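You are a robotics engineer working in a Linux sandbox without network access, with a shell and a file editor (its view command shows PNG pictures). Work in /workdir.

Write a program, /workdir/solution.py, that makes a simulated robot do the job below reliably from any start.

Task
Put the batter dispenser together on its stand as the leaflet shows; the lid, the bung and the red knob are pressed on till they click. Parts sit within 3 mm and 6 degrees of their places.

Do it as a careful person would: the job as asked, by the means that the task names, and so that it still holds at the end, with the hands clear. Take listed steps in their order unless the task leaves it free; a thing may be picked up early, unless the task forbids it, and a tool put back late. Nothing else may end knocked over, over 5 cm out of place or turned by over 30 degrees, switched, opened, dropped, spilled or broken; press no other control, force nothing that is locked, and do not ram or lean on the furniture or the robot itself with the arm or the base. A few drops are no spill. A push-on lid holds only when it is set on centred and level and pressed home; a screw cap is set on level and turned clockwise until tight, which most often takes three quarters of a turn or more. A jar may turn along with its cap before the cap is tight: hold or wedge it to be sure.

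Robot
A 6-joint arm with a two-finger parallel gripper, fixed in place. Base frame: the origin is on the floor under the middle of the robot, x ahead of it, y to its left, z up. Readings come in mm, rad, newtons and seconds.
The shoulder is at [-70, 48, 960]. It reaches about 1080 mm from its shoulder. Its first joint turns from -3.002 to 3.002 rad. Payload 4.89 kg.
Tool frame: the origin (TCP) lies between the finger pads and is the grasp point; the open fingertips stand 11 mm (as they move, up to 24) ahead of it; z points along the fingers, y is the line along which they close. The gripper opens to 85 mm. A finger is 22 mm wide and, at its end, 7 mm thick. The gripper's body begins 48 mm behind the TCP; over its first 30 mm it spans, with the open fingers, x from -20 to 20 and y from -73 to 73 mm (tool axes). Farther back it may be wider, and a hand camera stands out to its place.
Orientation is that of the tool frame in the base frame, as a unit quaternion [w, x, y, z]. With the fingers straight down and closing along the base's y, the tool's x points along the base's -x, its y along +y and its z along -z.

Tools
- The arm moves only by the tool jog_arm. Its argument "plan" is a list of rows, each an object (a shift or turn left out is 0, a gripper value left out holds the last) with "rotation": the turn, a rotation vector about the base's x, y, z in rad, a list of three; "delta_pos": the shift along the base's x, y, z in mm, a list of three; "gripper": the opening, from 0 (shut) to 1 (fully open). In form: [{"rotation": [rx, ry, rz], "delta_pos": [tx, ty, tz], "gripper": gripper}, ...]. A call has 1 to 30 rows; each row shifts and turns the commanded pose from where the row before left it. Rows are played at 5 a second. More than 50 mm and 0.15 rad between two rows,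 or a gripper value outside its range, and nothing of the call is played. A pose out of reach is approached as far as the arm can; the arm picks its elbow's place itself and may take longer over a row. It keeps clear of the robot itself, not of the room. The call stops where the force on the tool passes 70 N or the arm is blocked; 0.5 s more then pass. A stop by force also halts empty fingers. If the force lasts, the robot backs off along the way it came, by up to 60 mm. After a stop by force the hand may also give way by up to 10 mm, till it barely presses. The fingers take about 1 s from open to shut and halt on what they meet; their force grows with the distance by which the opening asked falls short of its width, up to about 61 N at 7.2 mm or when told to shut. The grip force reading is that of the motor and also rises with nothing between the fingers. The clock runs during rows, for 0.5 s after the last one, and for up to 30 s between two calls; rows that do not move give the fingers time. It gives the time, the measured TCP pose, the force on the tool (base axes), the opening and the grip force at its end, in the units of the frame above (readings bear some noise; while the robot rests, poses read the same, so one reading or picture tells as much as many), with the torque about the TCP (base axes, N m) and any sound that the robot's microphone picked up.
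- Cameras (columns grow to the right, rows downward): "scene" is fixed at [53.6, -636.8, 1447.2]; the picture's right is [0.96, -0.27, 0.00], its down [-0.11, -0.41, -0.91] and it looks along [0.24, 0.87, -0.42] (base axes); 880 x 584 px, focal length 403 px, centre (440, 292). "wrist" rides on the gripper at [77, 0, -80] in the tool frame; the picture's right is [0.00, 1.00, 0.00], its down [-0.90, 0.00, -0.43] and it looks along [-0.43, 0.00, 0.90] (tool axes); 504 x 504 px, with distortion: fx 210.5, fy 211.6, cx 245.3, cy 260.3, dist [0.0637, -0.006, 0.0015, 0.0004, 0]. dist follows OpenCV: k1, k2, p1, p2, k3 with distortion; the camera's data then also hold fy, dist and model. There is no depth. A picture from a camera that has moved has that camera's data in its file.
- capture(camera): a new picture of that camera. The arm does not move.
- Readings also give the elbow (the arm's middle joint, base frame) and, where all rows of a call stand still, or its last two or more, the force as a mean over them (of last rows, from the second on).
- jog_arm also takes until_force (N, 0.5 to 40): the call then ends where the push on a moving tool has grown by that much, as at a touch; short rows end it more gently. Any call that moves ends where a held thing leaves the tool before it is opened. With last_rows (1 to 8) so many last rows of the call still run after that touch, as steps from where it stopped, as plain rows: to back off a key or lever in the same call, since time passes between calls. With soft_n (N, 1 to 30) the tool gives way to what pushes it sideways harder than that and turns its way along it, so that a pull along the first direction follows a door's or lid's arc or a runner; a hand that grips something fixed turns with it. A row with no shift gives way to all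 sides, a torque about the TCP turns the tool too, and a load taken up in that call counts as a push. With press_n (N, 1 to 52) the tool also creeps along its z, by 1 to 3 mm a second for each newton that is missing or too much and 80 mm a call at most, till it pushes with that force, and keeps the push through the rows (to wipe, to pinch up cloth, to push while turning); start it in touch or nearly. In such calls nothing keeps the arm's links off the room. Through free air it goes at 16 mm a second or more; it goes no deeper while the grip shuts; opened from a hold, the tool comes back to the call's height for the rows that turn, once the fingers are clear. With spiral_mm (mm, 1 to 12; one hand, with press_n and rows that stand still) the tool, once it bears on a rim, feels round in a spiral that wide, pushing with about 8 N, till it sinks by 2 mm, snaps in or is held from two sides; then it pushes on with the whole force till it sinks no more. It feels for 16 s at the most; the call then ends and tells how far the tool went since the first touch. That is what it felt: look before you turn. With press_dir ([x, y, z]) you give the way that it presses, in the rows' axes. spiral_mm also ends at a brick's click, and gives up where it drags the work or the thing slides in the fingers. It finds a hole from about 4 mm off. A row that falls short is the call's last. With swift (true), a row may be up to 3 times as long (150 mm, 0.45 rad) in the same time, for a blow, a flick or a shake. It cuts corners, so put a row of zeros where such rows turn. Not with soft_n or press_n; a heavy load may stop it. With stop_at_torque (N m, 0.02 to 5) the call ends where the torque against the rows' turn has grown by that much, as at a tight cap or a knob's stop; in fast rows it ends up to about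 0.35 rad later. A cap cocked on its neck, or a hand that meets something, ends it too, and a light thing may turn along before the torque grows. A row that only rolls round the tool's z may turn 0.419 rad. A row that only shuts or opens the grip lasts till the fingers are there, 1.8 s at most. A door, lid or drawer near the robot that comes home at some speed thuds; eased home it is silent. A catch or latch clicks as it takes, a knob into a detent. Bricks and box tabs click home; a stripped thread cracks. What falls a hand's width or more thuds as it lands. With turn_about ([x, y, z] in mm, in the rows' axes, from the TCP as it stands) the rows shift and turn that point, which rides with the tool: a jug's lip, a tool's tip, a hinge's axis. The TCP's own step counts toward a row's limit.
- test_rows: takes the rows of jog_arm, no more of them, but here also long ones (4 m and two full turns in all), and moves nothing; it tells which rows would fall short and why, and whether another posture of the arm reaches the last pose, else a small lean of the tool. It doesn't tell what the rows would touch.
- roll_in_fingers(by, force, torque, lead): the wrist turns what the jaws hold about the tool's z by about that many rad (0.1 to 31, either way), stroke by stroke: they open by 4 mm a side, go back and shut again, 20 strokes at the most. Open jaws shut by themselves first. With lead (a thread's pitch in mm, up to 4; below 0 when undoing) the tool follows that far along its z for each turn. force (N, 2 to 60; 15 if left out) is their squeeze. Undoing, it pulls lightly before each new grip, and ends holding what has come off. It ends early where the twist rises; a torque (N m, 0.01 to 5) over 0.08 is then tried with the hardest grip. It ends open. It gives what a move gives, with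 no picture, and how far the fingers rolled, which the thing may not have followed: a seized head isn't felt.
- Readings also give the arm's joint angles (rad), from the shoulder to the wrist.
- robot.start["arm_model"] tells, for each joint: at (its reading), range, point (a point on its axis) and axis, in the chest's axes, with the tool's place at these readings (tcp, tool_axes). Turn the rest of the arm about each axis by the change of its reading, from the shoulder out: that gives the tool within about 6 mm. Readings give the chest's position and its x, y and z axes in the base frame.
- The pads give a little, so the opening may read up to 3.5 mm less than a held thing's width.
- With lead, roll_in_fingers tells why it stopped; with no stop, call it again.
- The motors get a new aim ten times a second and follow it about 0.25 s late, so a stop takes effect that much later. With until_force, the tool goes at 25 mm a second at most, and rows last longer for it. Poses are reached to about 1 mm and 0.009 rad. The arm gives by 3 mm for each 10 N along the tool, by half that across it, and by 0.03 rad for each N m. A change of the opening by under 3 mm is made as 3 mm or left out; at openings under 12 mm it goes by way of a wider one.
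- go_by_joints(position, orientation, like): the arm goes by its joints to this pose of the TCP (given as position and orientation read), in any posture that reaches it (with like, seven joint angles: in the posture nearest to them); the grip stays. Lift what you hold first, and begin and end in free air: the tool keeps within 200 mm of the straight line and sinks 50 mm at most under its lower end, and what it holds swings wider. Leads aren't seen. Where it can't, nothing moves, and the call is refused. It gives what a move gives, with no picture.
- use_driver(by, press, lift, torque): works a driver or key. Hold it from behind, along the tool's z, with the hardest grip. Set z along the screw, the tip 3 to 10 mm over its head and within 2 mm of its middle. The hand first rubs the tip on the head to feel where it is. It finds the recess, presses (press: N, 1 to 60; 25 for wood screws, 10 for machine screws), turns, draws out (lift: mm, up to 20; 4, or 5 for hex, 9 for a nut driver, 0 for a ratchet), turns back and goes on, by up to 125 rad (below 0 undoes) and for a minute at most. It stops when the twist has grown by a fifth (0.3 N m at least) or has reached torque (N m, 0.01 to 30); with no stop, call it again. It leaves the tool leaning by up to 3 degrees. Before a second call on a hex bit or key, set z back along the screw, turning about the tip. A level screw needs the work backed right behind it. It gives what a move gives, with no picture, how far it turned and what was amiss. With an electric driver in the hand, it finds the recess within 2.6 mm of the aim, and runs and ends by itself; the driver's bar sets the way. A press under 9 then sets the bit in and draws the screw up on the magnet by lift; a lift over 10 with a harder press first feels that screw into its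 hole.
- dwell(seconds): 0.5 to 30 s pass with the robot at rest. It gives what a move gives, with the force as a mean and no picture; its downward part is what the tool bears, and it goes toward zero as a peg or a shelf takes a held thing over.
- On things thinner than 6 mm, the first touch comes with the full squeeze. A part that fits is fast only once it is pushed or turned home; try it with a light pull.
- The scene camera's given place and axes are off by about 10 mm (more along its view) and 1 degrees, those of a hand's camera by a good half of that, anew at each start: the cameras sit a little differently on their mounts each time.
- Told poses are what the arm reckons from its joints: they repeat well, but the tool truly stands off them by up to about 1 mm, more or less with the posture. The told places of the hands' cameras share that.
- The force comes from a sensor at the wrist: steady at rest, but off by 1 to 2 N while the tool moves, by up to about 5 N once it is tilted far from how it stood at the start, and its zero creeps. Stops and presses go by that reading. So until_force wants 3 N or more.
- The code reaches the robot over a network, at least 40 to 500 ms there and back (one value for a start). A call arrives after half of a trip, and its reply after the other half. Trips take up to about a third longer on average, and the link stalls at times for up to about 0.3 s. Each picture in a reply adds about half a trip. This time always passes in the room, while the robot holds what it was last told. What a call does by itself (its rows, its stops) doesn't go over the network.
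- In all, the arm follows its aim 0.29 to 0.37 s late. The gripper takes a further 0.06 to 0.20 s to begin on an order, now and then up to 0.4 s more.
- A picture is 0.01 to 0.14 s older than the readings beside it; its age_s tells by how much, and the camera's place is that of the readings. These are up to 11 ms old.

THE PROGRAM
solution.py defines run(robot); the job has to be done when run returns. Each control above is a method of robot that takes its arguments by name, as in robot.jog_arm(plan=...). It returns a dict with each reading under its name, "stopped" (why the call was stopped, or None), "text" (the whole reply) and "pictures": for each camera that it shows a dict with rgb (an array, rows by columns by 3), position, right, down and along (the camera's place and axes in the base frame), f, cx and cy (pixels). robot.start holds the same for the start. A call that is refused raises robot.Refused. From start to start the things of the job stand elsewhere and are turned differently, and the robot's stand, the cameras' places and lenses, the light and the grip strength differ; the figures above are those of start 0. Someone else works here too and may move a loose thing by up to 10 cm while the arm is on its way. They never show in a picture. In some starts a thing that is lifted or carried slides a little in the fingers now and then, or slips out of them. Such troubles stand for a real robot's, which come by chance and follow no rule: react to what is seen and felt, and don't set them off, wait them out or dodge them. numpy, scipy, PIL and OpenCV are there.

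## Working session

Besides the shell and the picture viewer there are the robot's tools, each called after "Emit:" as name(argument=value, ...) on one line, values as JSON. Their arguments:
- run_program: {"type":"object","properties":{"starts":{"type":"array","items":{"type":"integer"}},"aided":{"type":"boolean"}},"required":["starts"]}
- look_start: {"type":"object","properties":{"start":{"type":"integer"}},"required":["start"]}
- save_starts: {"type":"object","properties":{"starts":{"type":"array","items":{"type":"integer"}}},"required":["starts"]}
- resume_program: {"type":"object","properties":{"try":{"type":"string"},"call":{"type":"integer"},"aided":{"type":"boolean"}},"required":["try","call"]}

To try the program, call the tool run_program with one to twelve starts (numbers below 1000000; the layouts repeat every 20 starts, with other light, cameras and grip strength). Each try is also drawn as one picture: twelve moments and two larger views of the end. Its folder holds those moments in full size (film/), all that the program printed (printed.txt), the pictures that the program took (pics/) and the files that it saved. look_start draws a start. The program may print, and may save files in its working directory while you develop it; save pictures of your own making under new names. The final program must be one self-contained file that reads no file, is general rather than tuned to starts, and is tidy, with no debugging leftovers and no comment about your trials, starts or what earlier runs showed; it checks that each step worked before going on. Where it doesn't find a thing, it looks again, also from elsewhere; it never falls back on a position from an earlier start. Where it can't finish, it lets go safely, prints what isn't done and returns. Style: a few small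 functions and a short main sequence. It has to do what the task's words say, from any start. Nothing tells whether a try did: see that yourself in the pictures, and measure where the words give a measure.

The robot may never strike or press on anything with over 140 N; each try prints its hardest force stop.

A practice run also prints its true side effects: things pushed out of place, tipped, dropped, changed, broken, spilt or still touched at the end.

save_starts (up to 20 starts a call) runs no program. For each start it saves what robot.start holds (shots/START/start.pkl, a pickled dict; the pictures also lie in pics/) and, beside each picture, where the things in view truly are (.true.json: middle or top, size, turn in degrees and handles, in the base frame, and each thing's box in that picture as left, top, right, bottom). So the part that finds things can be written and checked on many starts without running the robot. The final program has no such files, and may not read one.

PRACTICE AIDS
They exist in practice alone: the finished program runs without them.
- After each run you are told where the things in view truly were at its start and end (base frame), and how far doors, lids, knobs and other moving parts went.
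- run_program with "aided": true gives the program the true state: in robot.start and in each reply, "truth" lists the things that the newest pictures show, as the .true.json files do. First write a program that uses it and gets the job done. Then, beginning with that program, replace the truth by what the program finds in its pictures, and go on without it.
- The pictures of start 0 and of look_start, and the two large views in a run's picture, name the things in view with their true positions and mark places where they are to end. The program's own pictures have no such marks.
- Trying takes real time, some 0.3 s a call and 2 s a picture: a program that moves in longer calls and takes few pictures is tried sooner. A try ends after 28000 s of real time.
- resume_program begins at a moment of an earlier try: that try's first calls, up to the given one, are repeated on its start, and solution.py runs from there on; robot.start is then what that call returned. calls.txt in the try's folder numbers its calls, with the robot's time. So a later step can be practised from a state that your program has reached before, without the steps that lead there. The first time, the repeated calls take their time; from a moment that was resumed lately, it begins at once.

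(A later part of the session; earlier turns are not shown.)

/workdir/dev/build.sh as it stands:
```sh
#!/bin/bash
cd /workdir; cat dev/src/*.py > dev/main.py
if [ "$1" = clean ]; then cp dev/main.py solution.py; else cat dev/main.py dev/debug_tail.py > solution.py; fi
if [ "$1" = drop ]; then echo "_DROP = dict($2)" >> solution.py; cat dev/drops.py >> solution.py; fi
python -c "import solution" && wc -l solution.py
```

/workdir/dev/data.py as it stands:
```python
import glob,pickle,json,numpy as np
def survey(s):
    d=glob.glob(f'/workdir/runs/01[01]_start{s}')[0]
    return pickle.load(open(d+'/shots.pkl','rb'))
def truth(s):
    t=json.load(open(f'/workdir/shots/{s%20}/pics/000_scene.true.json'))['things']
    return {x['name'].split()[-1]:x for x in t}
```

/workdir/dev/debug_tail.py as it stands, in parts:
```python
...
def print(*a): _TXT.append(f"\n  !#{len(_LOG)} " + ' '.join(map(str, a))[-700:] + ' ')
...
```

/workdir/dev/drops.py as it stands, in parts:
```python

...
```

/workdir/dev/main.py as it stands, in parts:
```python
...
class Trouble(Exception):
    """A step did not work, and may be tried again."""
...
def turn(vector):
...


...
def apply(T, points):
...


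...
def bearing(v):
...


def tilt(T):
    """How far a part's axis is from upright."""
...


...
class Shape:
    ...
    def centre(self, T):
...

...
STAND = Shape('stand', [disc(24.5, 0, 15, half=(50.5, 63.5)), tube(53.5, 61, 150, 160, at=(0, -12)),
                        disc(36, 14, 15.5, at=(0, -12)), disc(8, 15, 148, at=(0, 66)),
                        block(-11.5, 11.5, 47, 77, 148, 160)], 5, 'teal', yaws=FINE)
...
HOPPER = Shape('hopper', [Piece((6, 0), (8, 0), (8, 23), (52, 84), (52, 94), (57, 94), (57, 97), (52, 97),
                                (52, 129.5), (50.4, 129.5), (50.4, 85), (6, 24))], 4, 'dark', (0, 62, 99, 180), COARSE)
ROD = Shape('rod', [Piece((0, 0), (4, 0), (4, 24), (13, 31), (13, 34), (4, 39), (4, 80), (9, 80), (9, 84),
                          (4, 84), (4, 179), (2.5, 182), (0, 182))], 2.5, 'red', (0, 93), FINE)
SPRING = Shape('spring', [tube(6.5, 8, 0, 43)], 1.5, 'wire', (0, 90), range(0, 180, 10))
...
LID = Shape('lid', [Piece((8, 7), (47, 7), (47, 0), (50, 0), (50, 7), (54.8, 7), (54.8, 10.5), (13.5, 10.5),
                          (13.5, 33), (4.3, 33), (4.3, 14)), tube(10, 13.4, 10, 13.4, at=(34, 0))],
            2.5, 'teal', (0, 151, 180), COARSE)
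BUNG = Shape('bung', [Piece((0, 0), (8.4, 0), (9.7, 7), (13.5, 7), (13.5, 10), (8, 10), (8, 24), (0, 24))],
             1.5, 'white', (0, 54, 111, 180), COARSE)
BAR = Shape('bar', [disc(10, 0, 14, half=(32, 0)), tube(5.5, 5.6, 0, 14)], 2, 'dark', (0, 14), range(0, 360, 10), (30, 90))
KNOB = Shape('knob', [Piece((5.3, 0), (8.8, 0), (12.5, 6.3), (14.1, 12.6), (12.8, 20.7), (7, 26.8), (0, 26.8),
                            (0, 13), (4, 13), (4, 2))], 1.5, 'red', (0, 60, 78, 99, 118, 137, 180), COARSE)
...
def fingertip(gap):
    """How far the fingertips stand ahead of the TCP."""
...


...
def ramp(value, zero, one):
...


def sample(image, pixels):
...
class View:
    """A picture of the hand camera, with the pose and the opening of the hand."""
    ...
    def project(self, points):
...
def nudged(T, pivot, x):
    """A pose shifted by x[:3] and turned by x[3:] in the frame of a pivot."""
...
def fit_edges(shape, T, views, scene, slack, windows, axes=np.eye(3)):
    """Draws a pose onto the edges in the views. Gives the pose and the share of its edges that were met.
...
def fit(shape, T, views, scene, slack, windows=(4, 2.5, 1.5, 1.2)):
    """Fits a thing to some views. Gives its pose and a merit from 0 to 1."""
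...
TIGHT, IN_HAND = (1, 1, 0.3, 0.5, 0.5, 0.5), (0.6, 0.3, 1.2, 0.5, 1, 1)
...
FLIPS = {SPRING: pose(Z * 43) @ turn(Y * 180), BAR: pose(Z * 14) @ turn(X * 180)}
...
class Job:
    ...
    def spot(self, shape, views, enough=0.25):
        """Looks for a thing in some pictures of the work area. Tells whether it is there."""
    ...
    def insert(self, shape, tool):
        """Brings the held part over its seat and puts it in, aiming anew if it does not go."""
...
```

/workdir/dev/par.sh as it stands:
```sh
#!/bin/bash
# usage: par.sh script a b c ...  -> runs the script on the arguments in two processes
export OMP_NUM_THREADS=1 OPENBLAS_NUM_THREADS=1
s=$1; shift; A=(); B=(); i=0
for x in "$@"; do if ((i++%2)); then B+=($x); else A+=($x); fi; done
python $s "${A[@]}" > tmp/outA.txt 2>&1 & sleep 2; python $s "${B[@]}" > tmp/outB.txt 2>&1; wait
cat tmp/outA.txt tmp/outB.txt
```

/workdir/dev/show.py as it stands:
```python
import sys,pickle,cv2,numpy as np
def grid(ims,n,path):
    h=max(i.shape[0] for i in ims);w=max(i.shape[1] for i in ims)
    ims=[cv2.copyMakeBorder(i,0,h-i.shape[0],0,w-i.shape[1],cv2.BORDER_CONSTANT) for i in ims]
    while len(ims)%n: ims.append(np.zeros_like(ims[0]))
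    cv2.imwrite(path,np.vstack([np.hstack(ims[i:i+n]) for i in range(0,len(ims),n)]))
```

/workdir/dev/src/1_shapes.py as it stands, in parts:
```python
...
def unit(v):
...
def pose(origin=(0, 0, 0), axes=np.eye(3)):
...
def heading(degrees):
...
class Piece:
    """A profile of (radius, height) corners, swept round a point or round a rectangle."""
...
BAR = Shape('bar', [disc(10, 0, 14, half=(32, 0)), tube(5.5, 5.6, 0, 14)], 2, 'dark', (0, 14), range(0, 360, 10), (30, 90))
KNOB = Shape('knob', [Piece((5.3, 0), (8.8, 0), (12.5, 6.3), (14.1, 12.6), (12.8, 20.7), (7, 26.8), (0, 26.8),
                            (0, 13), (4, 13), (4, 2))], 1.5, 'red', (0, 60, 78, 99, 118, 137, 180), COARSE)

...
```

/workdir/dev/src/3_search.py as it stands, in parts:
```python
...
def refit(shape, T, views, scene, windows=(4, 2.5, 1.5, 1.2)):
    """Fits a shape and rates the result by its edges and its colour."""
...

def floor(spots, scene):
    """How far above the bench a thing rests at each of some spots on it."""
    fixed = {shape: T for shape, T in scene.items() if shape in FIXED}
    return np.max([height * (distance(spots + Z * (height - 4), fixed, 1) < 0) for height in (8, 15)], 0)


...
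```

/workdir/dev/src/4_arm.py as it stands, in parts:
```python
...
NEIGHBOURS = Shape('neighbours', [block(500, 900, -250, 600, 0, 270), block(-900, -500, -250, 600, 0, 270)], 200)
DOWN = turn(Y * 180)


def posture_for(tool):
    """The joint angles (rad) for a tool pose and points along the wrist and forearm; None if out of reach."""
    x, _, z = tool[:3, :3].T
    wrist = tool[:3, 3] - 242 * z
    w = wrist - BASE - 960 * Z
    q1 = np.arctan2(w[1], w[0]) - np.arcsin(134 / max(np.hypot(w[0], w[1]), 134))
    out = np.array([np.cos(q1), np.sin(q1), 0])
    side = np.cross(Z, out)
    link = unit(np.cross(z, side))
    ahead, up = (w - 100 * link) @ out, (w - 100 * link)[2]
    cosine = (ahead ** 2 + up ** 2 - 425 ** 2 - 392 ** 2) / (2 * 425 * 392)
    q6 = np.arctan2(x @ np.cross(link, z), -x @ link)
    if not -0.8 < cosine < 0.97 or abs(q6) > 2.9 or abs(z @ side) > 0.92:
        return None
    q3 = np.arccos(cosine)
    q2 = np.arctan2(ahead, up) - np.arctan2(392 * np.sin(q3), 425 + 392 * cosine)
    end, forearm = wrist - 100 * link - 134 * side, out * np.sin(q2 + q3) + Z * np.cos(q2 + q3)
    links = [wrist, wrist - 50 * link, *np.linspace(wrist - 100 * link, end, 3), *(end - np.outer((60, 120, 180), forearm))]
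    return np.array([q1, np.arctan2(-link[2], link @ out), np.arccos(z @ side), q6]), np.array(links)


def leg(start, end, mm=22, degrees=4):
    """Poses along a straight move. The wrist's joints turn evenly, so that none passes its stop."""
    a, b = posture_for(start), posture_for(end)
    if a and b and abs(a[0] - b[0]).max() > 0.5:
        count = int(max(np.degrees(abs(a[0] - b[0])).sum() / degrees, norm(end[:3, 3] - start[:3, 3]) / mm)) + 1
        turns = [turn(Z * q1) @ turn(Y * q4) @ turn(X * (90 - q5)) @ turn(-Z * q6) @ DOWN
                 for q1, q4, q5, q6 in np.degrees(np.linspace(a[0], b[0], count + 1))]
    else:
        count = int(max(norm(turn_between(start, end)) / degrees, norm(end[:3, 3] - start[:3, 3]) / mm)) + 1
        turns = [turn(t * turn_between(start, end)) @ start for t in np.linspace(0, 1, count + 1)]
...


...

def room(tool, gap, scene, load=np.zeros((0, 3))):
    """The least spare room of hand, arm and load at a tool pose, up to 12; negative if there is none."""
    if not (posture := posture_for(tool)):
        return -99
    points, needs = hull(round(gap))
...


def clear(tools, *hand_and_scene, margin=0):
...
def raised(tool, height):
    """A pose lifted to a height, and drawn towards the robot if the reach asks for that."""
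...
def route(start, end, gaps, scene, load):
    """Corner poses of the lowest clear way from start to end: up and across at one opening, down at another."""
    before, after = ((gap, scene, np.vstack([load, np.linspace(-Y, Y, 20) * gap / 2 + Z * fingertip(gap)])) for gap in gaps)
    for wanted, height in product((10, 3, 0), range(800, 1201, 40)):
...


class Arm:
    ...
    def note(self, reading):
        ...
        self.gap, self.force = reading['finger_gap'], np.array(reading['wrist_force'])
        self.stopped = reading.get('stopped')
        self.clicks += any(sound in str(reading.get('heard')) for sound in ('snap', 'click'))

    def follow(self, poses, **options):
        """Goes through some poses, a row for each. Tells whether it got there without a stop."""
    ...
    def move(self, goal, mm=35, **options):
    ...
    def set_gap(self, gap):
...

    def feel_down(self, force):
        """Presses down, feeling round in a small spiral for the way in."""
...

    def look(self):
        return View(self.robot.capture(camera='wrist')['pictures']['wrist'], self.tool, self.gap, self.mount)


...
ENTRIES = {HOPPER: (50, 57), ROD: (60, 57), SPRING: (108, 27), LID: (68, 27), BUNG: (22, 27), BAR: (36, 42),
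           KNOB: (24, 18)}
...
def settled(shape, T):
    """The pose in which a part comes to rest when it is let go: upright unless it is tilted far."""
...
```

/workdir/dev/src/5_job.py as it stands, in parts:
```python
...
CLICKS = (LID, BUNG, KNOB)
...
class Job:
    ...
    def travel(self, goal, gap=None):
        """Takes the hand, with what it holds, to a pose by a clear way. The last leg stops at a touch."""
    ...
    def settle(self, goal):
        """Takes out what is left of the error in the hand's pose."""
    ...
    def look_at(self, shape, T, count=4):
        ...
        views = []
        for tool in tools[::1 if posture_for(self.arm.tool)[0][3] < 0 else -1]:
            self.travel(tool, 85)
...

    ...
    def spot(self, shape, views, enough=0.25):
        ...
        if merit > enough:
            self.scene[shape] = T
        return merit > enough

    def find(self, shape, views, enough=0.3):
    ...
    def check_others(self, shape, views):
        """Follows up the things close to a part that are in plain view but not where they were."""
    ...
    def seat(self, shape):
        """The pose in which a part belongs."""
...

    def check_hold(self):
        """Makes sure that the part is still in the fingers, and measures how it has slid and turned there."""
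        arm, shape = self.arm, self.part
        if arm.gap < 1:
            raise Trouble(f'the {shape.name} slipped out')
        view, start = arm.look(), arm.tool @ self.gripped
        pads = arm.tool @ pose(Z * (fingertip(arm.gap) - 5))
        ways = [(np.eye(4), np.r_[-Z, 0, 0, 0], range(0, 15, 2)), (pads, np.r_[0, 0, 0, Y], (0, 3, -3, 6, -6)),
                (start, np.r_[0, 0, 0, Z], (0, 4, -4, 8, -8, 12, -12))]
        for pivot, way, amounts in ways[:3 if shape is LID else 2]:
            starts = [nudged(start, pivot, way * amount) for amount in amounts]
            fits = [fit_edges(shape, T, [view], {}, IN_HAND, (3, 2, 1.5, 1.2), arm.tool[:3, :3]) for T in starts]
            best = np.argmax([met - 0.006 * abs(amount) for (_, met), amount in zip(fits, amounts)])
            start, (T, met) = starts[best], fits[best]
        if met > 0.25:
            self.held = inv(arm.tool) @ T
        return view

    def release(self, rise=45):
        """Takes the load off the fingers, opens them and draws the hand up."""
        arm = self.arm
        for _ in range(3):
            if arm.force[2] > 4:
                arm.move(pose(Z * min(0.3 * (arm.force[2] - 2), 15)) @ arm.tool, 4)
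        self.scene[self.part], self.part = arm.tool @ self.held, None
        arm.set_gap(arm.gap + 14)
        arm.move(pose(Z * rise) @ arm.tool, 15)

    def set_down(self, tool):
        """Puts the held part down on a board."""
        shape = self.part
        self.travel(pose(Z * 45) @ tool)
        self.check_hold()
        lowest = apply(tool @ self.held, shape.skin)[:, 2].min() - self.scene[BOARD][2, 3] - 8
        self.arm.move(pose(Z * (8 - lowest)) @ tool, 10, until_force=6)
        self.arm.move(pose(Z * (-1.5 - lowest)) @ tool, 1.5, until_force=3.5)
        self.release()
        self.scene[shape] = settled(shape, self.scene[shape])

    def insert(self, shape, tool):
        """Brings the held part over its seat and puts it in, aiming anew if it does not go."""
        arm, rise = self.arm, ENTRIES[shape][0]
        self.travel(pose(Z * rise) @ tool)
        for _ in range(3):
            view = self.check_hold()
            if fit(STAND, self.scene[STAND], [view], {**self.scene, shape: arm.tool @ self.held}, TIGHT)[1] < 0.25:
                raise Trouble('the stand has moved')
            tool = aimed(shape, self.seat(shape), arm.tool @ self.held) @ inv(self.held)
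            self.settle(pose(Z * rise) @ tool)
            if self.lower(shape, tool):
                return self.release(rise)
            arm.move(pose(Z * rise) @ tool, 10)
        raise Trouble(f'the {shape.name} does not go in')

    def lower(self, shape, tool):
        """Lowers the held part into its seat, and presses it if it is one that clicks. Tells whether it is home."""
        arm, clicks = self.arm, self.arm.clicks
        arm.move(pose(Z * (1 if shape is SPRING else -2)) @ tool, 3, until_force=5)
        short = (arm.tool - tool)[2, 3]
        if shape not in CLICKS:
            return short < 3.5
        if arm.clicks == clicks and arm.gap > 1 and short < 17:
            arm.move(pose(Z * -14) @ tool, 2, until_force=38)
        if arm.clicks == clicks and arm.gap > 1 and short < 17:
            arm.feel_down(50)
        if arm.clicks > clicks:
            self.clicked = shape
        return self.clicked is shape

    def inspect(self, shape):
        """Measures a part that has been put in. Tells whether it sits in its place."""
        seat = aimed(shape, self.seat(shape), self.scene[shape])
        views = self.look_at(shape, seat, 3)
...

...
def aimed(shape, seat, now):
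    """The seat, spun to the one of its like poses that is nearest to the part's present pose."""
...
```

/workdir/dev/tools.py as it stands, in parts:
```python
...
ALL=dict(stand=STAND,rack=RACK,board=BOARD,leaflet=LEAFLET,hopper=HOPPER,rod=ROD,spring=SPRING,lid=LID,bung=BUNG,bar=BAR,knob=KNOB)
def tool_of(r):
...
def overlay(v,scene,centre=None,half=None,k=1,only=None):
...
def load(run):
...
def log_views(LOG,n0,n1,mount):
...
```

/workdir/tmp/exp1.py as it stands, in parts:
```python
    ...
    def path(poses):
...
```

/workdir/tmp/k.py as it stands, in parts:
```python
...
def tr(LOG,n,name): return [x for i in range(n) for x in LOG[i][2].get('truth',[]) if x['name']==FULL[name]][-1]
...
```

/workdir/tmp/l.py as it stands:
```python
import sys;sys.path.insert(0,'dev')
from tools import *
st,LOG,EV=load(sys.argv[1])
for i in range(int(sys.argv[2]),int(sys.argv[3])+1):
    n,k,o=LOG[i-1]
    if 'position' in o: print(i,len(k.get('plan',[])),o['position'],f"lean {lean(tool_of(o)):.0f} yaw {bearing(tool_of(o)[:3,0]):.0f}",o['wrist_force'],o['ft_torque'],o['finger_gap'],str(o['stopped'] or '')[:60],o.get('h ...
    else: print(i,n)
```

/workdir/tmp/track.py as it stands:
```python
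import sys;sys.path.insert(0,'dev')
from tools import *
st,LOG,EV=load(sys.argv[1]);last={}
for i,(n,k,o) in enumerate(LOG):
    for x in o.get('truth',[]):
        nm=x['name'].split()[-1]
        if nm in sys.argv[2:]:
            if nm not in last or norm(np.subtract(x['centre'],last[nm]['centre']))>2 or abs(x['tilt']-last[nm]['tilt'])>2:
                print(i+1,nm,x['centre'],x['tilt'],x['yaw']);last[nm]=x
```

View /workdir/tmp/o.png

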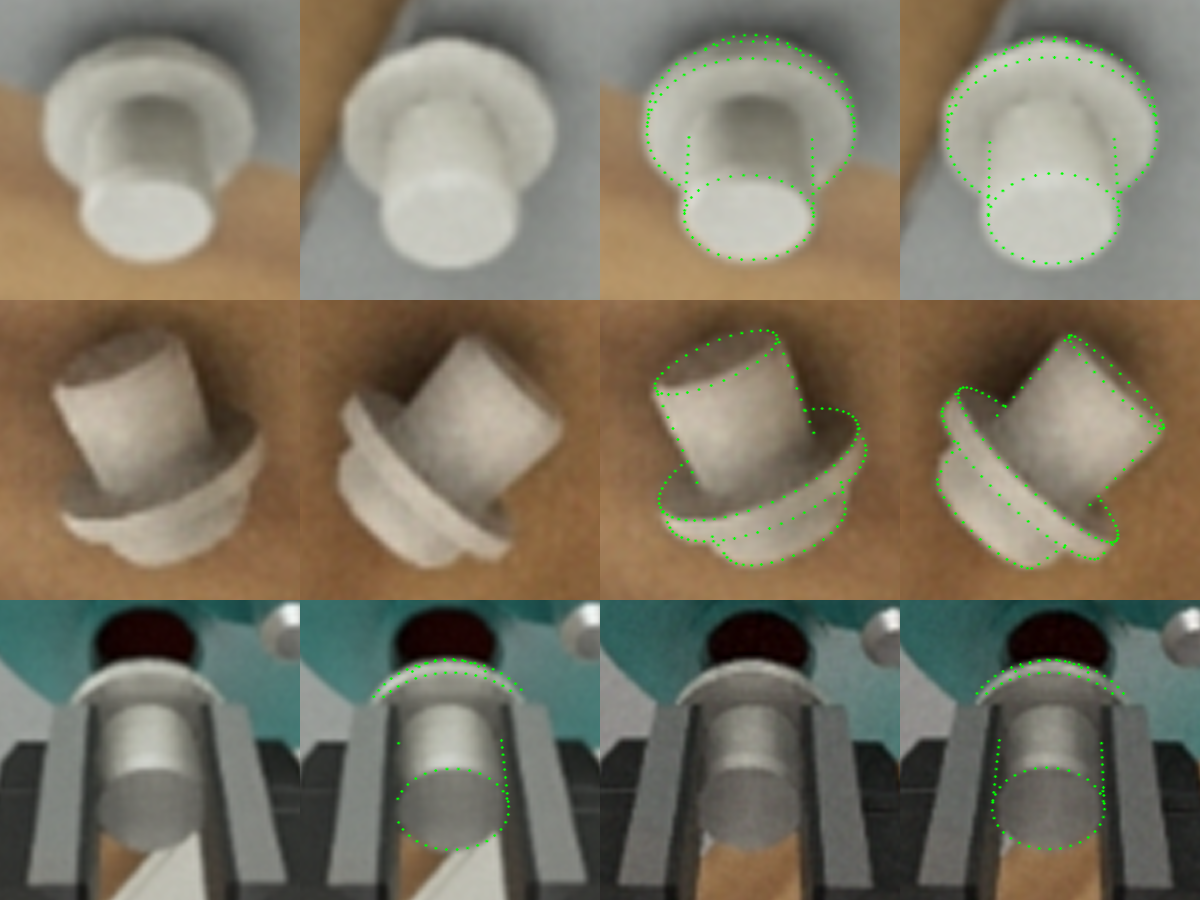

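```bash
cd /workdir && cat > tmp/h.py <<'E'
import sys;sys.path.insert(0,'dev');sys.path.insert(0,'tmp')
from tools import *
from k import tr
import collections
rows=collections.defaultdict(list)
for f in sorted(glob.glob('runs/0[12]*/log.pkl')):
    if f<'runs/019': continue
    st,LOG,EV=pickle.load(open(f,'rb'))
    for e in EV:
        if e['name']=='check_hold' and e['part'] and 'gripped' in e and LOG[e['n1']-1][0]=='capture':
            sh=ALL[e['shape']];t=tr(LOG,e['n1'],sh.name);G,H=e['tool']@e['gripped'],e['tool']@e['held']
            tt=t['tilt'] if t['tilt']<170 or sh not in FLIPS else 180-t['tilt']
            R=e['tool'][:3,:3]
            rows[sh.name].append((f[9:16],e['n1'],tt,tilt(G),tilt(H),(sh.centre(G)-t['centre'])@R,(sh.centre(H)-t['centre'])@R))
pickle.dump(dict(rows),open('tmp/h.pkl','wb'))
for k,v in rows.items():
    v=[r for r in v if r[3]<12]
    a=np.array([[*r[2:5],*r[5],*r[6]] for r in v])
    print(k,len(v),'|tilt err| unfit',np.percentile(abs(a[:,1]-a[:,0]),[50,90,100]).round(1),'fit',np.percentile(abs(a[:,2]-a[:,0]),[50,90,100]).round(1))
    print('    pos unfit med',np.median(a[:,3:6],0).round(1),'90%',np.percentile(abs(a[:,3:6]),90,axis=0).round(1),'max',abs(a[:,3:6]).max(0).round(1),'| fit med',np.median(a[:,6:],0).round(1),'90%',np.percentile(abs(a[:,6:]),90,axis=0).round(1),'max',abs(a[:,6:]).max(0).round(1))
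    print('    real turns:',[(r[0][-2:],r[1],r[2],round(r[3]),round(r[4])) for r in v if abs(r[2]-r[3])>2.6][:12])
E
python tmp/h.py; python tmp/l.py 022_start87 104 112
```

```text
hopper 29 |tilt err| unfit [0.4 0.8 0.9] fit [0.5 0.8 0.9]
    pos unfit med [ 0.1 -0.5  0.5] 90% [0.8 1.4 1.6] max [1.2 1.8 5.6] | fit med [-0.5 -0.4  0.5] 90% [0.8 1.2 1. ] max [1.  1.6 2. ]
    real turns: []
rod 28 |tilt err| unfit [0.3 0.6 0.7] fit [0.4 0.5 1.2]
    pos unfit med [ 0.2 -0.  -0. ] 90% [1.1 1.1 1.2] max [1.3 1.4 1.7] | fit med [-0.4  0.1 -0.1] 90% [0.9 0.8 1. ] max [1.4 1.5 1.6]
    real turns: []
spring 30 |tilt err| unfit [0.4 0.7 0.9] fit [2.8 4.9 5.9]
    pos unfit med [-0.1  0.1  0.2] 90% [0.9 0.7 0.9] max [1.3 1.5 2. ] | fit med [-0.9 -0.1  1.9] 90% [1.9 0.7 4. ] max [2.6 1.8 5.3]
    real turns: []
lid 41 |tilt err| unfit [0.3 0.6 0.7] fit [0.3 0.5 0.6]
    pos unfit med [ 0.   0.  -0.6] 90% [0.9 0.6 1.1] max [1.2 1.1 1.5] | fit med [-0.2  0.  -0.6] 90% [0.8 0.6 1.2] max [1.4 0.9 1.5]
    real turns: []
bung 34 |tilt err| unfit [1.4 2.1 5.3] fit [3.6 5.1 6.2]
    pos unfit med [0.  0.1 0.2] 90% [1.2 0.8 2.8] max [3.1 1.  4.1] | fit med [0.1 0.1 0.1] 90% [1.1 0.9 1.7] max [ 2.2  1.1 10.6]
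    real turns: [('90', 224, 3, 7, 0), ('90', 230, 2, 7, 6), ('90', 239, 6, 1, 3)]
bar 16 |tilt err| unfit [0.4 0.6 0.8] fit [0.4 0.6 0.7]
    pos unfit med [-0.1  0.1 -0.6] 90% [3.3 0.8 1.2] max [6.5 1.5 1.6] | fit med [-0.3  0.  -0.4] 90% [4.5 0.9 5.1] max [8.4 1.9 9.2]
    real turns: []
knob 18 |tilt err| unfit [  1.5 161.6 164.7] fit [  1.4 161.7 162.8]
    pos unfit med [ 0.2  0.1 -0.3] 90% [ 1.2  0.8 10.1] max [ 1.8  1.2 11. ] | fit med [-0.1  0.2 -0.6] 90% [ 1.   1.  13.9] max [ 1.4  1.7 23. ]
    real turns: [('85', 291, 48, 0, 6), ('90', 493, 164, 3, 3), ('90', 497, 165, 0, 3), ('90', 503, 162, 2, 0), ('90', 509, 162, 3, 3), ('90', 518, 163, 0, 0), ('93', 287, 13, 0, 3)]
104 25 [582.0, 517.4, 1080.3] lean 8 yaw -152 [0.2, -0.3, 0.0] [0.04, 0.04, 0.0] 15.1  
105 2 [583.0, 516.0, 1049.7] lean 8 yaw -152 [0.4, 0.2, 0.2] [-0.03, 0.08, -0.01] 15.1  
106 capture
107 2 [584.2, 515.6, 1053.4] lean 12 yaw -151 [0.1, 0.3, 0.0] [-0.03, 0.03, 0.0] 15.1  
108 30 [584.2, 515.6, 1039.5] lean 12 yaw -151 [0.4, 0.0, 1.1] [0.0, 0.06, 0.01] 15.1 stopped in row 7: the force on the tool changed by as much a 
109 3 [584.0, 516.9, 1053.3] lean 11 yaw -151 [0.0, 0.4, 0.0] [-0.06, 0.02, 0.0] 15.1  
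110 capture
111 2 [584.6, 515.5, 1053.5] lean 11 yaw -152 [0.3, 0.3, 0.0] [-0.04, 0.05, 0.0] 15.1  
112 30 [585.3, 515.8, 963.9] lean 12 yaw -151 [-0.1, 0.6, 0.6] [-0.04, -0.02, 0.03] 15.1  
```

```bash
cd /workdir && cat > tmp/z.py <<'E'
import sys;sys.path.insert(0,'dev');sys.path.insert(0,'tmp')
from tools import *
from k import tr
data=[]
for run in ('019_start46','021_start69','022_start84','022_start85','022_start90','022_start93'):
    st,LOG,EV=load(run)
    for e in EV:
        if e['name']=='locate' and e['shape']=='knob' and 'knob' in e['scene']:
            V=log_views(LOG,e['n0'],e['n1'],e['mount'])[-4:]
            if len(V)<2: continue
            t=tr(LOG,e['n1'],'knob');T=e['scene']['knob'];data.append((run,e['n1'],t,T,V,e['scene']));print(len(data)-1,run,e['n1'],len(V),t['tilt'],t['yaw'],round(tilt(T)),round(bearing(T[:3,2])))
pickle.dump([(r,n,t,T,[(v.lens,v.tool,inv(v.told)@v.camera) for v in V],sc) for r,n,t,T,V,sc in data],open('tmp/knobs.pkl','wb'))
ims=[]
for r,n,t,T,V,sc in data:
    if t['tilt']>5 or r=='019_start46':
        ims+=[overlay(v,{},KNOB.centre(T),25,3) for v in V]+[np.zeros((150,150,3),'u1')]*(4-len(V))
grid(ims,8,'tmp/o.png')
E
python tmp/z.py
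```

```text
0 019_start46 285 4 0 67.0 1 -160
1 021_start69 357 4 138 177.0 53 145
2 021_start69 389 4 180 -162.0 179 -158
3 021_start69 416 4 99 158.0 97 -125
4 021_start69 447 4 0 98.0 1 122
5 022_start84 321 4 0 14.0 0 18
6 022_start85 278 4 114 109.0 67 -57
7 022_start85 307 4 60 11.0 59 13
8 022_start85 336 4 0 0.0 1 61
9 022_start90 450 4 180 92.0 179 148
10 022_start90 484 4 163 164.0 3 -110
11 022_start90 546 4 180 -91.0 180 137
12 022_start90 571 4 99 -53.0 99 -144
13 022_start93 277 4 99 -178.0 86 129
14 022_start93 301 4 0 -163.0 2 -154
```

View /workdir/tmp/o.png

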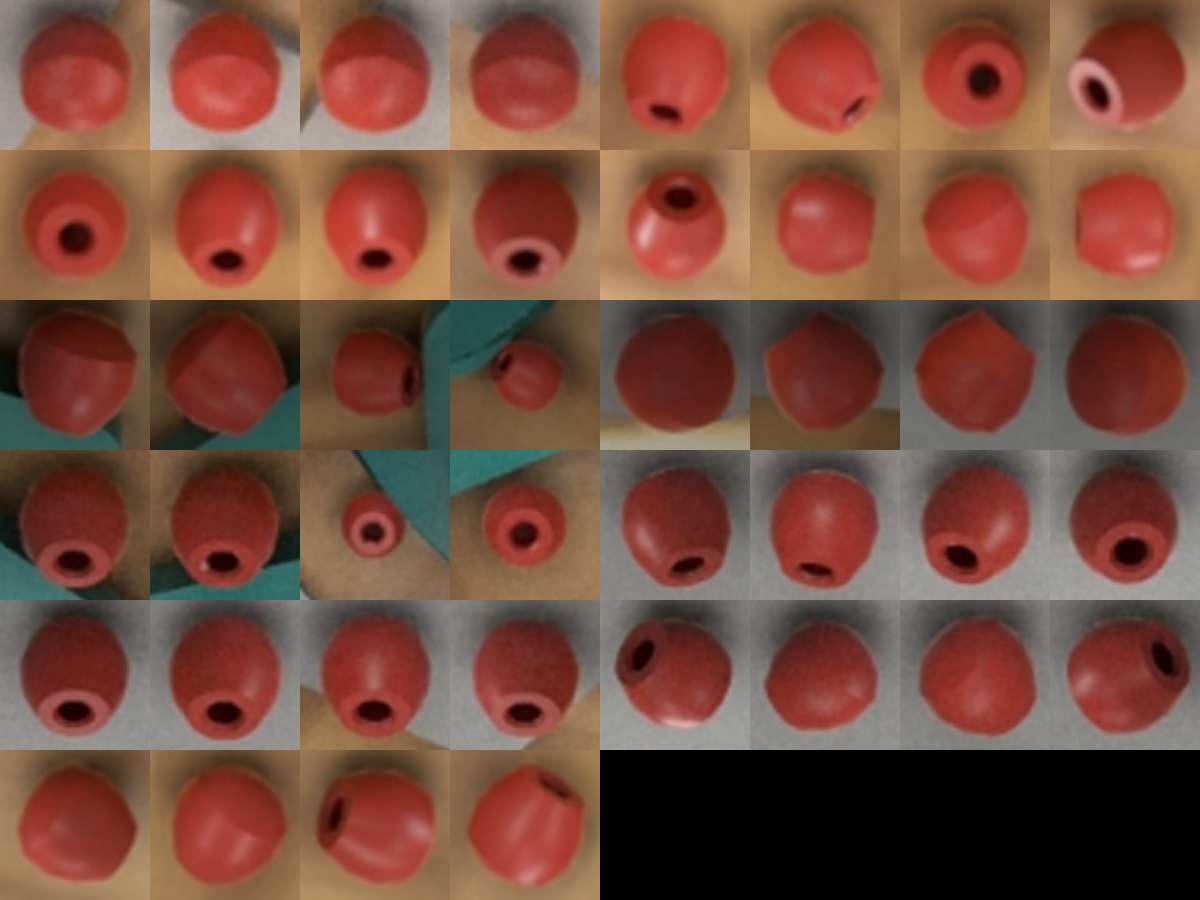

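```bash
cd /workdir && python - <<'E'
p='dev/src/3_search.py';s=open(p).read()
new='''def orient_knob(T, views):
    """The knob's outline hardly tells its ends apart, so it is turned till its hole covers the dark spot."""
    axes = Rotation.from_euler('yz', list(product(range(0, 181, 5), range(0, 360, 5))), degrees=True).as_matrix()
    rings = np.array([heading(45 * k) * r - KNOB.middle for r in (1.2, 7) for k in range(8)])
    centre, along = KNOB.centre(T), axes[:, :, 2] @ T[:3, 2]
    score = 0.05 * along ** 2 + 0.01 * along
    for view in views:
        hole, face = np.hsplit(sample(view.image, view.project(centre + rings @ axes.transpose(0, 2, 1)))[..., 0], 2)
        facing = ramp(axes[:, :, 2] @ unit(centre - view.camera[:3, 3]), 0.2, 0.7)
        score += facing * (0.75 - np.minimum(1, hole.mean(1) / (face.min(1) + 1)))
    return pose(centre, axes[score.argmax()]) @ pose(-KNOB.middle)


def floor('''
s=s.replace("def floor(",new,1)
open(p,'w').write(s)
p='dev/src/1_shapes.py';s=open(p).read()
s=s.replace("Piece((5.3, 0), (8.8, 0)","Piece((4.3, 0), (8.8, 0)").replace("(0, 13), (4, 13), (4, 2))]","(0, 13), (4.3, 13))]")
open(p,'w').write(s)
E
cat > tmp/kn.py <<'E'
import sys;sys.path.insert(0,'dev')
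from tools import *
D=[(r,n,t,T,[View(l,tl,85,m) for l,tl,m in V],{ALL[k]:v for k,v in sc.items()}) for r,n,t,T,V,sc in pickle.load(open('tmp/knobs.pkl','rb'))]
if __name__=='__main__':
  for r,n,t,T,V,sc in D:
    o=[]
    for start in (T,nudged(T,pose(KNOB.centre(T)),[0,0,0,180,0,0]),nudged(T,pose(KNOB.centre(T)),[1,-1,0,30,20,0])):
        A=orient_knob(start,V);B,m=refit(KNOB,A,V,sc);o.append(f"{tilt(A):.0f}>{tilt(B):.0f}@{bearing(B[:3,2]):.0f} m{m*100:.0f}")
    print(r[-2:],n,'true',t['tilt'],'was',round(tilt(T)),o)
E
python tmp/kn.py
```

```text
46 285 true 0 was 1 ['0>1@-155 m71', '0>1@-155 m71', '35>34@-50 m58']
69 357 true 138 was 53 ['145>139@-45 m62', '145>139@-45 m62', '140>139@-45 m61']
69 389 true 180 was 179 ['180>180@-153 m67', '180>180@-153 m67', '170>180@-98 m67']
69 416 true 99 was 97 ['105>99@-125 m64', '105>99@-125 m64', '100>99@-125 m64']
69 447 true 0 was 1 ['0>1@124 m66', '0>1@124 m66', '35>39@-56 m58']
84 321 true 0 was 0 ['0>0@-127 m76', '0>0@-127 m76', '35>33@-51 m58']
85 278 true 114 was 67 ['65>67@-56 m59', '65>73@-131 m57', '90>97@-57 m55']
85 307 true 60 was 59 ['60>59@13 m75', '60>54@-177 m57', '60>59@13 m74']
85 336 true 0 was 1 ['0>1@72 m74', '0>1@72 m74', '35>34@-52 m58']
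90 450 true 180 was 179 ['175>179@137 m73', '175>179@137 m73', '180>179@132 m73']
90 484 true 163 was 3 ['165>163@141 m75', '165>163@141 m75', '170>163@141 m75']
90 546 true 180 was 180 ['180>180@-1 m79', '180>180@-1 m79', '175>180@8 m78']
90 571 true 99 was 99 ['105>100@-145 m73', '105>100@-145 m73', '105>100@-145 m72']
93 277 true 99 was 86 ['110>101@125 m63', '110>101@125 m63', '120>103@124 m62']
93 301 true 0 was 2 ['0>2@-162 m71', '0>2@-162 m71', '35>37@-68 m56']
```

```bash
cd /workdir && python - <<'E'
p='dev/src/3_search.py';s=open(p).read()
old=s[s.index("def orient_knob"):s.index("def floor(")]
new='''def orient_knob(T, views, scene):
    """The knob's outline hardly tells its ends apart: every posture is tried, and its hole has to show dark."""
    def merit(result):
        rings = apply(result[0], np.array([[heading(45 * k) * r for k in range(8)] for r in (1.2, 7)]))
        reds = [np.median(sample(view.image, view.project(rings))[..., 0], 1) for view in views]
        facing = [ramp(result[0][:3, 2] @ unit(rings[0, 0] - view.camera[:3, 3]), 0.15, 0.5) for view in views]
        return result[1] + 0.2 * sum(f * (0.8 - min(1, hole / (face + 1))) for f, (hole, face) in zip(facing, reds))

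    starts = [pose(KNOB.centre(T)) @ posture @ pose(-KNOB.middle) for posture in KNOB.postures]
    return max((refit(KNOB, start, views, scene) for start in starts[::2] + starts[-1:]), key=merit)[0]


'''
s=s.replace(old,new)
open(p,'w').write(s)
E
cat > tmp/kn2.py <<'E'
import sys;sys.path.insert(0,'tmp')
from kn import *
for i in map(int,sys.argv[1:]):
    r,n,t,T,V,sc=D[i];t0=time.time();B=orient_knob(T,V,sc)
    print(i,r[-2:],n,'true',t['tilt'],'was',round(tilt(T)),f"now {tilt(B):.0f}@{bearing(B[:3,2]):.0f} m{refit(KNOB,B,V,sc)[1]*100:.0f} e{norm(KNOB.centre(B)-t['centre']):.1f} {time.time()-t0:.0f}s",flush=True)
E
dev/par.sh tmp/kn2.py $(seq 0 14) | sort -n
```

```text
0 46 285 true 0 was 1 now 1@-153 m72 e1.2 3s
1 69 357 true 138 was 53 now 139@-45 m61 e0.9 3s
2 69 389 true 180 was 179 now 180@-153 m68 e0.7 3s
3 69 416 true 99 was 97 now 95@-125 m64 e1.4 3s
4 69 447 true 0 was 1 now 1@146 m66 e0.6 3s
5 84 321 true 0 was 0 now 0@127 m76 e1.8 3s
6 85 278 true 114 was 67 now 115@-40 m65 e0.8 3s
7 85 307 true 60 was 59 now 59@13 m74 e0.4 3s
8 85 336 true 0 was 1 now 1@62 m74 e1.1 3s
9 90 450 true 180 was 179 now 179@142 m73 e0.1 3s
10 90 484 true 163 was 3 now 168@141 m75 e0.5 3s
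11 90 546 true 180 was 180 now 180@-2 m79 e0.4 3s
12 90 571 true 99 was 99 now 100@-145 m73 e0.3 3s
13 93 277 true 99 was 86 now 102@129 m63 e0.3 2s
14 93 301 true 0 was 2 now 2@-158 m71 e1.2 3s
```

```bash
cd /workdir && python tmp/l.py 022_start93 147 162; python - <<'E'
import sys;sys.path.insert(0,'dev')
from tools import *
for f in sorted(glob.glob('runs/02[12]*/log.pkl')):
    st,LOG,EV=pickle.load(open(f,'rb'))
    print(f[9:16],[(i+1,o['stopped'][15:17] if o.get('stopped') else '-',len(k['plan']),round(o['wrist_force'][2]),(o.get('heard') or '')[:1]) for i,(n,k,o) in enumerate(LOG) if k.get('until_force',0)>30])
E
```

```text
147 2 [489.9, 614.4, 1029.8] lean 0 yaw -46 [-0.3, -0.5, -0.4] [0.07, -0.04, 0.03] 27.9  
148 25 [490.3, 615.0, 963.7] lean 0 yaw -47 [-0.6, -0.3, 0.7] [0.06, -0.1, 0.0] 27.9 stopped in row 25: the force on the tool changed by as much  
149 10 [489.8, 614.9, 962.8] lean 0 yaw -47 [-1.0, -2.9, 29.1] [-0.13, 0.05, -0.03] 27.9  
150 15 [487.3, 615.2, 962.9] lean 0 yaw -43 [0.5, -4.9, 7.4] [-0.03, 0.08, 0.03] 27.9  
151 8 [488.1, 615.8, 1025.6] lean 0 yaw -46 [-0.4, -0.2, -0.9] [0.03, -0.05, -0.01] 27.9  
152 capture
153 2 [489.4, 615.2, 1029.4] lean 0 yaw -47 [-0.3, -0.1, -0.7] [0.02, -0.04, 0.01] 27.9  
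154 25 [489.5, 614.7, 963.3] lean 0 yaw -47 [-0.8, -0.3, 0.6] [0.05, -0.11, 0.0] 27.9 stopped in row 25: the force on the tool changed by as much  
155 9 [489.5, 614.7, 962.8] lean 0 yaw -47 [-3.4, -3.1, 28.8] [-0.1, 0.12, 0.0] 27.9  
156 15 [486.4, 614.0, 962.9] lean 0 yaw -44 [5.3, -1.3, 7.1] [-0.03, 0.1, 0.0] 27.9  
157 8 [487.2, 614.7, 1025.7] lean 0 yaw -47 [0.1, -0.3, -1.0] [0.04, 0.02, -0.02] 27.9  
158 capture
159 2 [490.5, 615.2, 1029.6] lean 0 yaw -47 [0.0, 0.0, -1.0] [-0.01, 0.01, -0.02] 27.9  
160 25 [489.3, 614.7, 963.4] lean 0 yaw -47 [-1.2, -0.4, 0.2] [-0.03, -0.01, 0.0] 27.9 stopped in row 25: the force on the tool changed by as much  
161 9 [488.7, 614.6, 961.9] lean 0 yaw -47 [-7.9, -5.2, 28.6] [-0.1, 0.18, -0.03] 27.9  snap
162 3 [488.7, 614.6, 961.9] lean 0 yaw -47 [-5.1, -2.7, 13.4] [0.05, 0.03, 0.0] 27.9  
start68 [(182, '-', 9, 37, 's'), (299, '-', 12, 38, 's')]
start69 [(193, '-', 9, 36, 's'), (266, '-', 11, 35, 's'), (463, '-', 10, 36, 's')]
start70 [(220, '-', 9, 36, 's'), (289, '10', 10, 4, 's')]
start84 [(185, '-', 9, 28, 's'), (223, '-', 12, 27, 's'), (337, '-', 10, 30, 's')]
start85 [(145, '-', 10, 30, 's'), (183, '-', 12, 28, 's'), (351, '-', 10, 29, 's')]
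start87 [(153, '-', 9, 28, 's')]
start88 []
start90 [(184, '-', 9, 29, 's'), (221, '-', 12, 32, ''), (227, '-', 12, 35, ''), (233, '-', 12, 33, ''), (285, '-', 12, 33, ''), (291, '-', 12, 30, ''), (297, '-', 7, 16, ''), (347, '11', 11, 4, ''), (500, '-', 15, 37, ''), (506, '-', 10, 34, ''), (512, '-', 7, 11, '')]
start93 [(149, '-', 10, 29, ''), (155, '-', 9, 29, ''), (161, '-', 9, 29, 's'), (199, '-', 12, 29, ''), (205, '12', 12, 3, ''), (211, '-', 9, 25, 's'), (316, '-', 10, 27, 's')]
```

```bash
cd /workdir && python - <<'E'
import sys;sys.path.insert(0,'dev')
from tools import *
n=0
for f in sorted(glob.glob('runs/0[12]*/log.pkl')):
    if f<'runs/018' or '021' in f: continue
    try: st,LOG,EV=pickle.load(open(f,'rb'))
    except Exception: continue
    picks=sum(e['name']=='pick' for e in EV)
    out=[(i+1,round(o['position'][2])) for i,(nm,k,o) in enumerate(LOG) if 'left the tool' in str(o.get('stopped'))]
    print(f[5:16],picks,out,end=' | ')
E
echo; python tmp/l.py 022_start87 183 188;  python tmp/track.py 022_start87 bung; python tmp/track.py 022_start87 bar;  python tmp/track.py 022_start85 bar | head -5; python tmp/l.py 022_start85 210 216
```

```text
018_start41 15 [] | 018_start42 4 [] | 018_start44 9 [] | 018_start45 4 [] | 019_start46 9 [] | 019_start51 5 [(174, 1039)] | 019_start53 6 [(38, 930), (205, 825)] | 020_start48 3 [] | 020_start49 9 [(321, 826)] | 020_start50 3 [] | 022_start84 9 [] | 022_start85 10 [] | 022_start87 5 [(186, 1029)] | 022_start88 0 [] | 022_start90 14 [(38, 1080), (391, 936), (462, 816)] | 022_start93 8 [] | 
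183 2 [584.1, 351.1, 779.3] lean 2 yaw -89 [-0.1, 0.8, 0.5] [-0.12, 0.04, 0.02] 16.4  
184 6 [584.5, 350.0, 824.2] lean 2 yaw -88 [0.3, 0.1, -0.5] [-0.04, 0.06, -0.01] 16.4  
185 capture
186 8 [584.0, 350.1, 1028.8] lean 2 yaw -88 [-0.1, 0.0, 0.1] [-0.02, 0.01, 0.01] 0.0 stopped in row 7: the held thing left the tool; the commande thud
187 13 [313.1, 663.1, 1060.4] lean 0 yaw -51 [0.1, 0.4, -0.4] [-0.08, 0.01, 0.02] 0.0  thud
188 2 [313.3, 663.0, 1060.6] lean 0 yaw -51 [0.3, 0.0, -0.1] [-0.02, 0.05, 0.02] 85.3  
1 bung [585.0, 351.0, 755.0] 0 99.0
184 bung [586.0, 350.0, 800.0] 1 100.0
186 bung [378.0, 145.0, 431.0] 19 -178.0
187 bung [150.0, 65.0, 60.0] 53 -161.0
1 bar [247.0, 670.0, 750.0] 12 -58.0
36 bar [214.0, 683.0, 742.0] 0 -74.0
1 bar [294.0, 568.0, 750.0] 0 28.0
214 bar [359.0, 558.0, 750.0] 0 26.0
215 bar [365.0, 557.0, 750.0] 0 26.0
250 bar [357.0, 554.0, 795.0] 1 26.0
252 bar [357.0, 554.0, 1019.0] 1 26.0
210 capture
211 3 [285.2, 590.4, 880.3] lean 27 yaw 112 [-1.7, 0.5, -1.9] [-0.18, -0.31, 0.11] 84.8  
212 21 [293.2, 568.4, 879.9] lean 0 yaw -153 [-0.2, 0.6, -0.7] [-0.08, -0.03, 0.0] 84.8  
213 2 [293.2, 568.4, 880.0] lean 0 yaw -153 [-0.6, 0.4, -0.7] [-0.06, -0.08, 0.0] 34.0  
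214 3 [293.5, 568.7, 815.1] lean 0 yaw -153 [-0.5, 0.3, -0.4] [-0.05, -0.07, 0.02] 34.0  
215 2 [294.3, 568.0, 815.0] lean 0 yaw -152 [-0.4, 0.2, -0.5] [-0.04, -0.05, 0.02] 34.0  
216 capture
```

```bash
cd /workdir && python - <<'E'
p='dev/src/4_arm.py';s=open(p).read()
def rep(a,b,c=1):
    global s
    assert a in s,a
    s=s.replace(a,b) if c==0 else s.replace(a,b,c)
rep('''def posture_for(tool):
    """The joint angles (rad) for a tool pose and points along the wrist and forearm; None if out of reach."""''','''def posture_for(tool, give=0):
    """The joint angles (rad) for a tool pose and points along the wrist and forearm; None if out of reach.

    Poses are chosen well inside the arm's range. With give, the ways between them may come nearer to its ends.
    """''')
rep("if not -0.8 < cosine < 0.97 or abs(q6) > 2.9 or abs(z @ side) > 0.92:","if not -0.8 - give < cosine < 0.97 + give or abs(q6) > 2.9 + 8 * give or abs(z @ side) > 0.92 + give:")
rep("DOWN = turn(Y * 180)\n","DOWN, GIVE = turn(Y * 180), 0.015\n")
rep("a, b = posture_for(start), posture_for(end)","a, b = posture_for(start, GIVE), posture_for(end, GIVE)")
rep("def room(tool, gap, scene, load=np.zeros((0, 3))):","def room(tool, gap, scene, load=np.zeros((0, 3)), give=0):")
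rep("if not (posture := posture_for(tool)):\n        return -99","if not (posture := posture_for(tool, give)):\n        return -99")
rep("    before, after = ((gap, scene, np.vstack([load, np.linspace(-Y, Y, 20) * gap / 2 + Z * fingertip(gap)])) for gap in gaps)",
    "    webs = [np.linspace(-Y, Y, 20) * gap / 2 + Z * fingertip(gap) for gap in gaps]\n    before, after = ((gap, scene, np.vstack([load, web]), GIVE) for gap, web in zip(gaps, webs))")
old=s[s.index("    def feel_down"):s.index("    def look(self)")]
rep(old,'''    def press(self):
        """Presses down harder and harder until something clicks, and eases off again. Tells whether it clicked."""
        clicks = self.clicks
        for _ in range(9):
            if self.clicks > clicks or self.force[2] > 50 or not self.move(pose(Z * -5) @ self.tool, 2):
                break
        for _ in range(4):
            if self.force[2] > 4:
                self.move(pose(Z * 0.4 * (self.force[2] - 2)) @ self.tool, 4)
        return self.clicks > clicks

''')
open(p,'w').write(s)

p='dev/src/5_job.py';s=open(p).read()
rep("tools[::1 if posture_for(self.arm.tool)[0][3] < 0 else -1]","tools[::1 if self.arm.roll < 0 else -1]")
rep('''            self.scene[shape] = T
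            self.check_others(shape, views)
''','''            if shape is KNOB:
                T = orient_knob(T, views, self.scene)
            self.scene[shape] = settled(shape, T) if shape in (BUNG, KNOB) and tilt(T) < 6 else T
            self.check_others(shape, views)
''')
old=s[s.index("    def check_hold"):s.index("    def set_down")]
rep(old,'''    def check_hold(self):
        """Makes sure that the part is still in the fingers, and measures how a long one has slid and turned there."""
        arm, shape = self.arm, self.part
        if arm.gap < 1:
            raise Trouble(f'the {shape.name} slipped out')
        if shape not in (HOPPER, ROD, LID, BAR):
            return
        view, start = arm.look(), arm.tool @ self.gripped
        pads = arm.tool @ pose(Z * (fingertip(arm.gap) - 5))
        ways = [(np.eye(4), np.r_[-Z, 0, 0, 0], range(0, 15, 2)), (pads, np.r_[0, 0, 0, Y], (0, 3, -3, 6, -6)),
                (start, np.r_[0, 0, 0, Z], (0, 4, -4, 8, -8, 12, -12))]
        for pivot, way, amounts in ways[:3 if shape is LID else 2]:
            starts = [nudged(start, pivot, way * amount) for amount in amounts]
            fits = [fit_edges(shape, T, [view], {}, IN_HAND, (3, 2, 1.5, 1.2), arm.tool[:3, :3]) for T in starts]
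            best = np.argmax([met - 0.006 * abs(amount) for (_, met), amount in zip(fits, amounts)])
            start, (T, met) = starts[best], fits[best]
        if met > 0.35:
            self.held = inv(arm.tool) @ T

    def release(self, rise=45):
        """Opens the fingers and draws the hand up."""
        arm = self.arm
        self.scene[self.part], self.part = arm.tool @ self.held, None
        arm.set_gap(arm.gap + 14)
        arm.move(pose(Z * rise) @ arm.tool, 15)

    def keep_low(self, goal):
        """Carries the held part towards a pose as far as it can go just over the bench, where a fall is short."""
        arm, way = self.arm, []
        hand_and_scene = arm.gap, {**self.scene, **self.bounds}, apply(self.held, self.part.skin[::3])
        for tool in leg(arm.tool, pose([*goal[:2, 3], arm.tool[2, 3]], goal[:3, :3]), 25, 8)[1:]:
            if norm((goal - tool)[:2, 3]) < 150 or not clear(leg(tool, raised(tool, 1040)), *hand_and_scene, margin=10):
                break
            way.append(tool)
        if way and not arm.follow(way):
            raise Trouble(f'the arm stopped on its way ({arm.stopped})')

''')
old=s[s.index("    def insert"):s.index("    def inspect")]
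rep(old,'''    def insert(self, shape, tool):
        """Brings the held part over its seat and puts it in, aiming anew if it does not go."""
        arm, rise = self.arm, ENTRIES[shape][0]
        self.keep_low(tool)
        self.travel(pose(Z * rise) @ tool)
        for _ in range(3):
            self.check_hold()
            self.check_carrier(shape)
            tool = aimed(shape, self.seat(shape), arm.tool @ self.held) @ inv(self.held)
            self.settle(pose(Z * rise) @ tool)
            if self.lower(shape, tool):
                return self.release(rise)
            arm.move(pose(Z * rise) @ tool, 10)
        raise Trouble(f'the {shape.name} does not go in')

    def check_carrier(self, shape):
        """Makes sure, from over its seat, that what is to take a part has not moved."""
        scene = {**self.scene, shape: self.arm.tool @ self.held}
        if fit(STAND, scene[STAND], [self.arm.look()], scene, TIGHT)[1] < 0.25:
            raise Trouble('the stand has moved')

    def lower(self, shape, tool):
        """Lowers the held part into its seat, and presses it if it is one that clicks. Tells whether it is home."""
        arm, clicks = self.arm, self.arm.clicks
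        arm.move(pose(Z * (1 if shape is SPRING else -2)) @ tool, 3, until_force=5)
        short = (arm.tool - tool)[2, 3]
        if shape not in CLICKS:
            return short < (25 if shape is SPRING else 3.5)
        if arm.clicks > clicks or (arm.gap > 1 and short < 17 and arm.press()):
            self.clicked = shape
        return self.clicked is shape

''')
open(p,'w').write(s)
p='dev/src/4_arm.py';s=open(p).read()
rep("        self.stopped = reading.get('stopped')\n","        self.stopped, self.roll = reading.get('stopped'), reading['joint angles'][-1]\n")
open(p,'w').write(s)
E
python - <<'E'
import sys;sys.path.insert(0,'/workdir/dev')
from tools import *
st,LOG,EV=load('022_start84')
print([k for k in st], [k for k in LOG[0][2]])
for n,k,o in LOG[:40:4]:
    if 'position' in o: print([v for kk,v in o.items() if 'joint' in kk], posture_for(tool_of(o))[0].round(2))
E
```

```text
['stopped', 'text', 'time', 'position', 'orientation', 'wrist_force', 'ft_torque', 'finger_gap', 'gripper_force', 'joint angles', 'elbow', 'chest position', 'chest axes', 'truth', 'pictures', 'arm_model'] ['stopped', 'time', 'position', 'orientation', 'wrist_force', 'ft_torque', 'finger_gap', 'gripper_force', 'joint angles', 'elbow', "joints allow a turn about the tool's z of", 'chest position', 'chest axes', 'truth', 'pictures']
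[[0.871, -0.22, 0.0, 1.977, 1.759, 1.573, 0.873], [2.094, -3.84]] [ 0.87 -0.    1.57  0.87]
[[0.817, 0.752, 0.0, 1.079, 1.834, 1.58, 2.508], [0.524, -5.411]] [ 0.82 -0.01  1.58  2.51]
[[0.819, 0.771, 0.0, 1.133, 1.918, 1.583, 2.512], [0.524, -5.585]] [ 0.82 -0.01  1.58  2.51]
```

```bash
cd /workdir; dev/build.sh
```

```text
1276 solution.py
```

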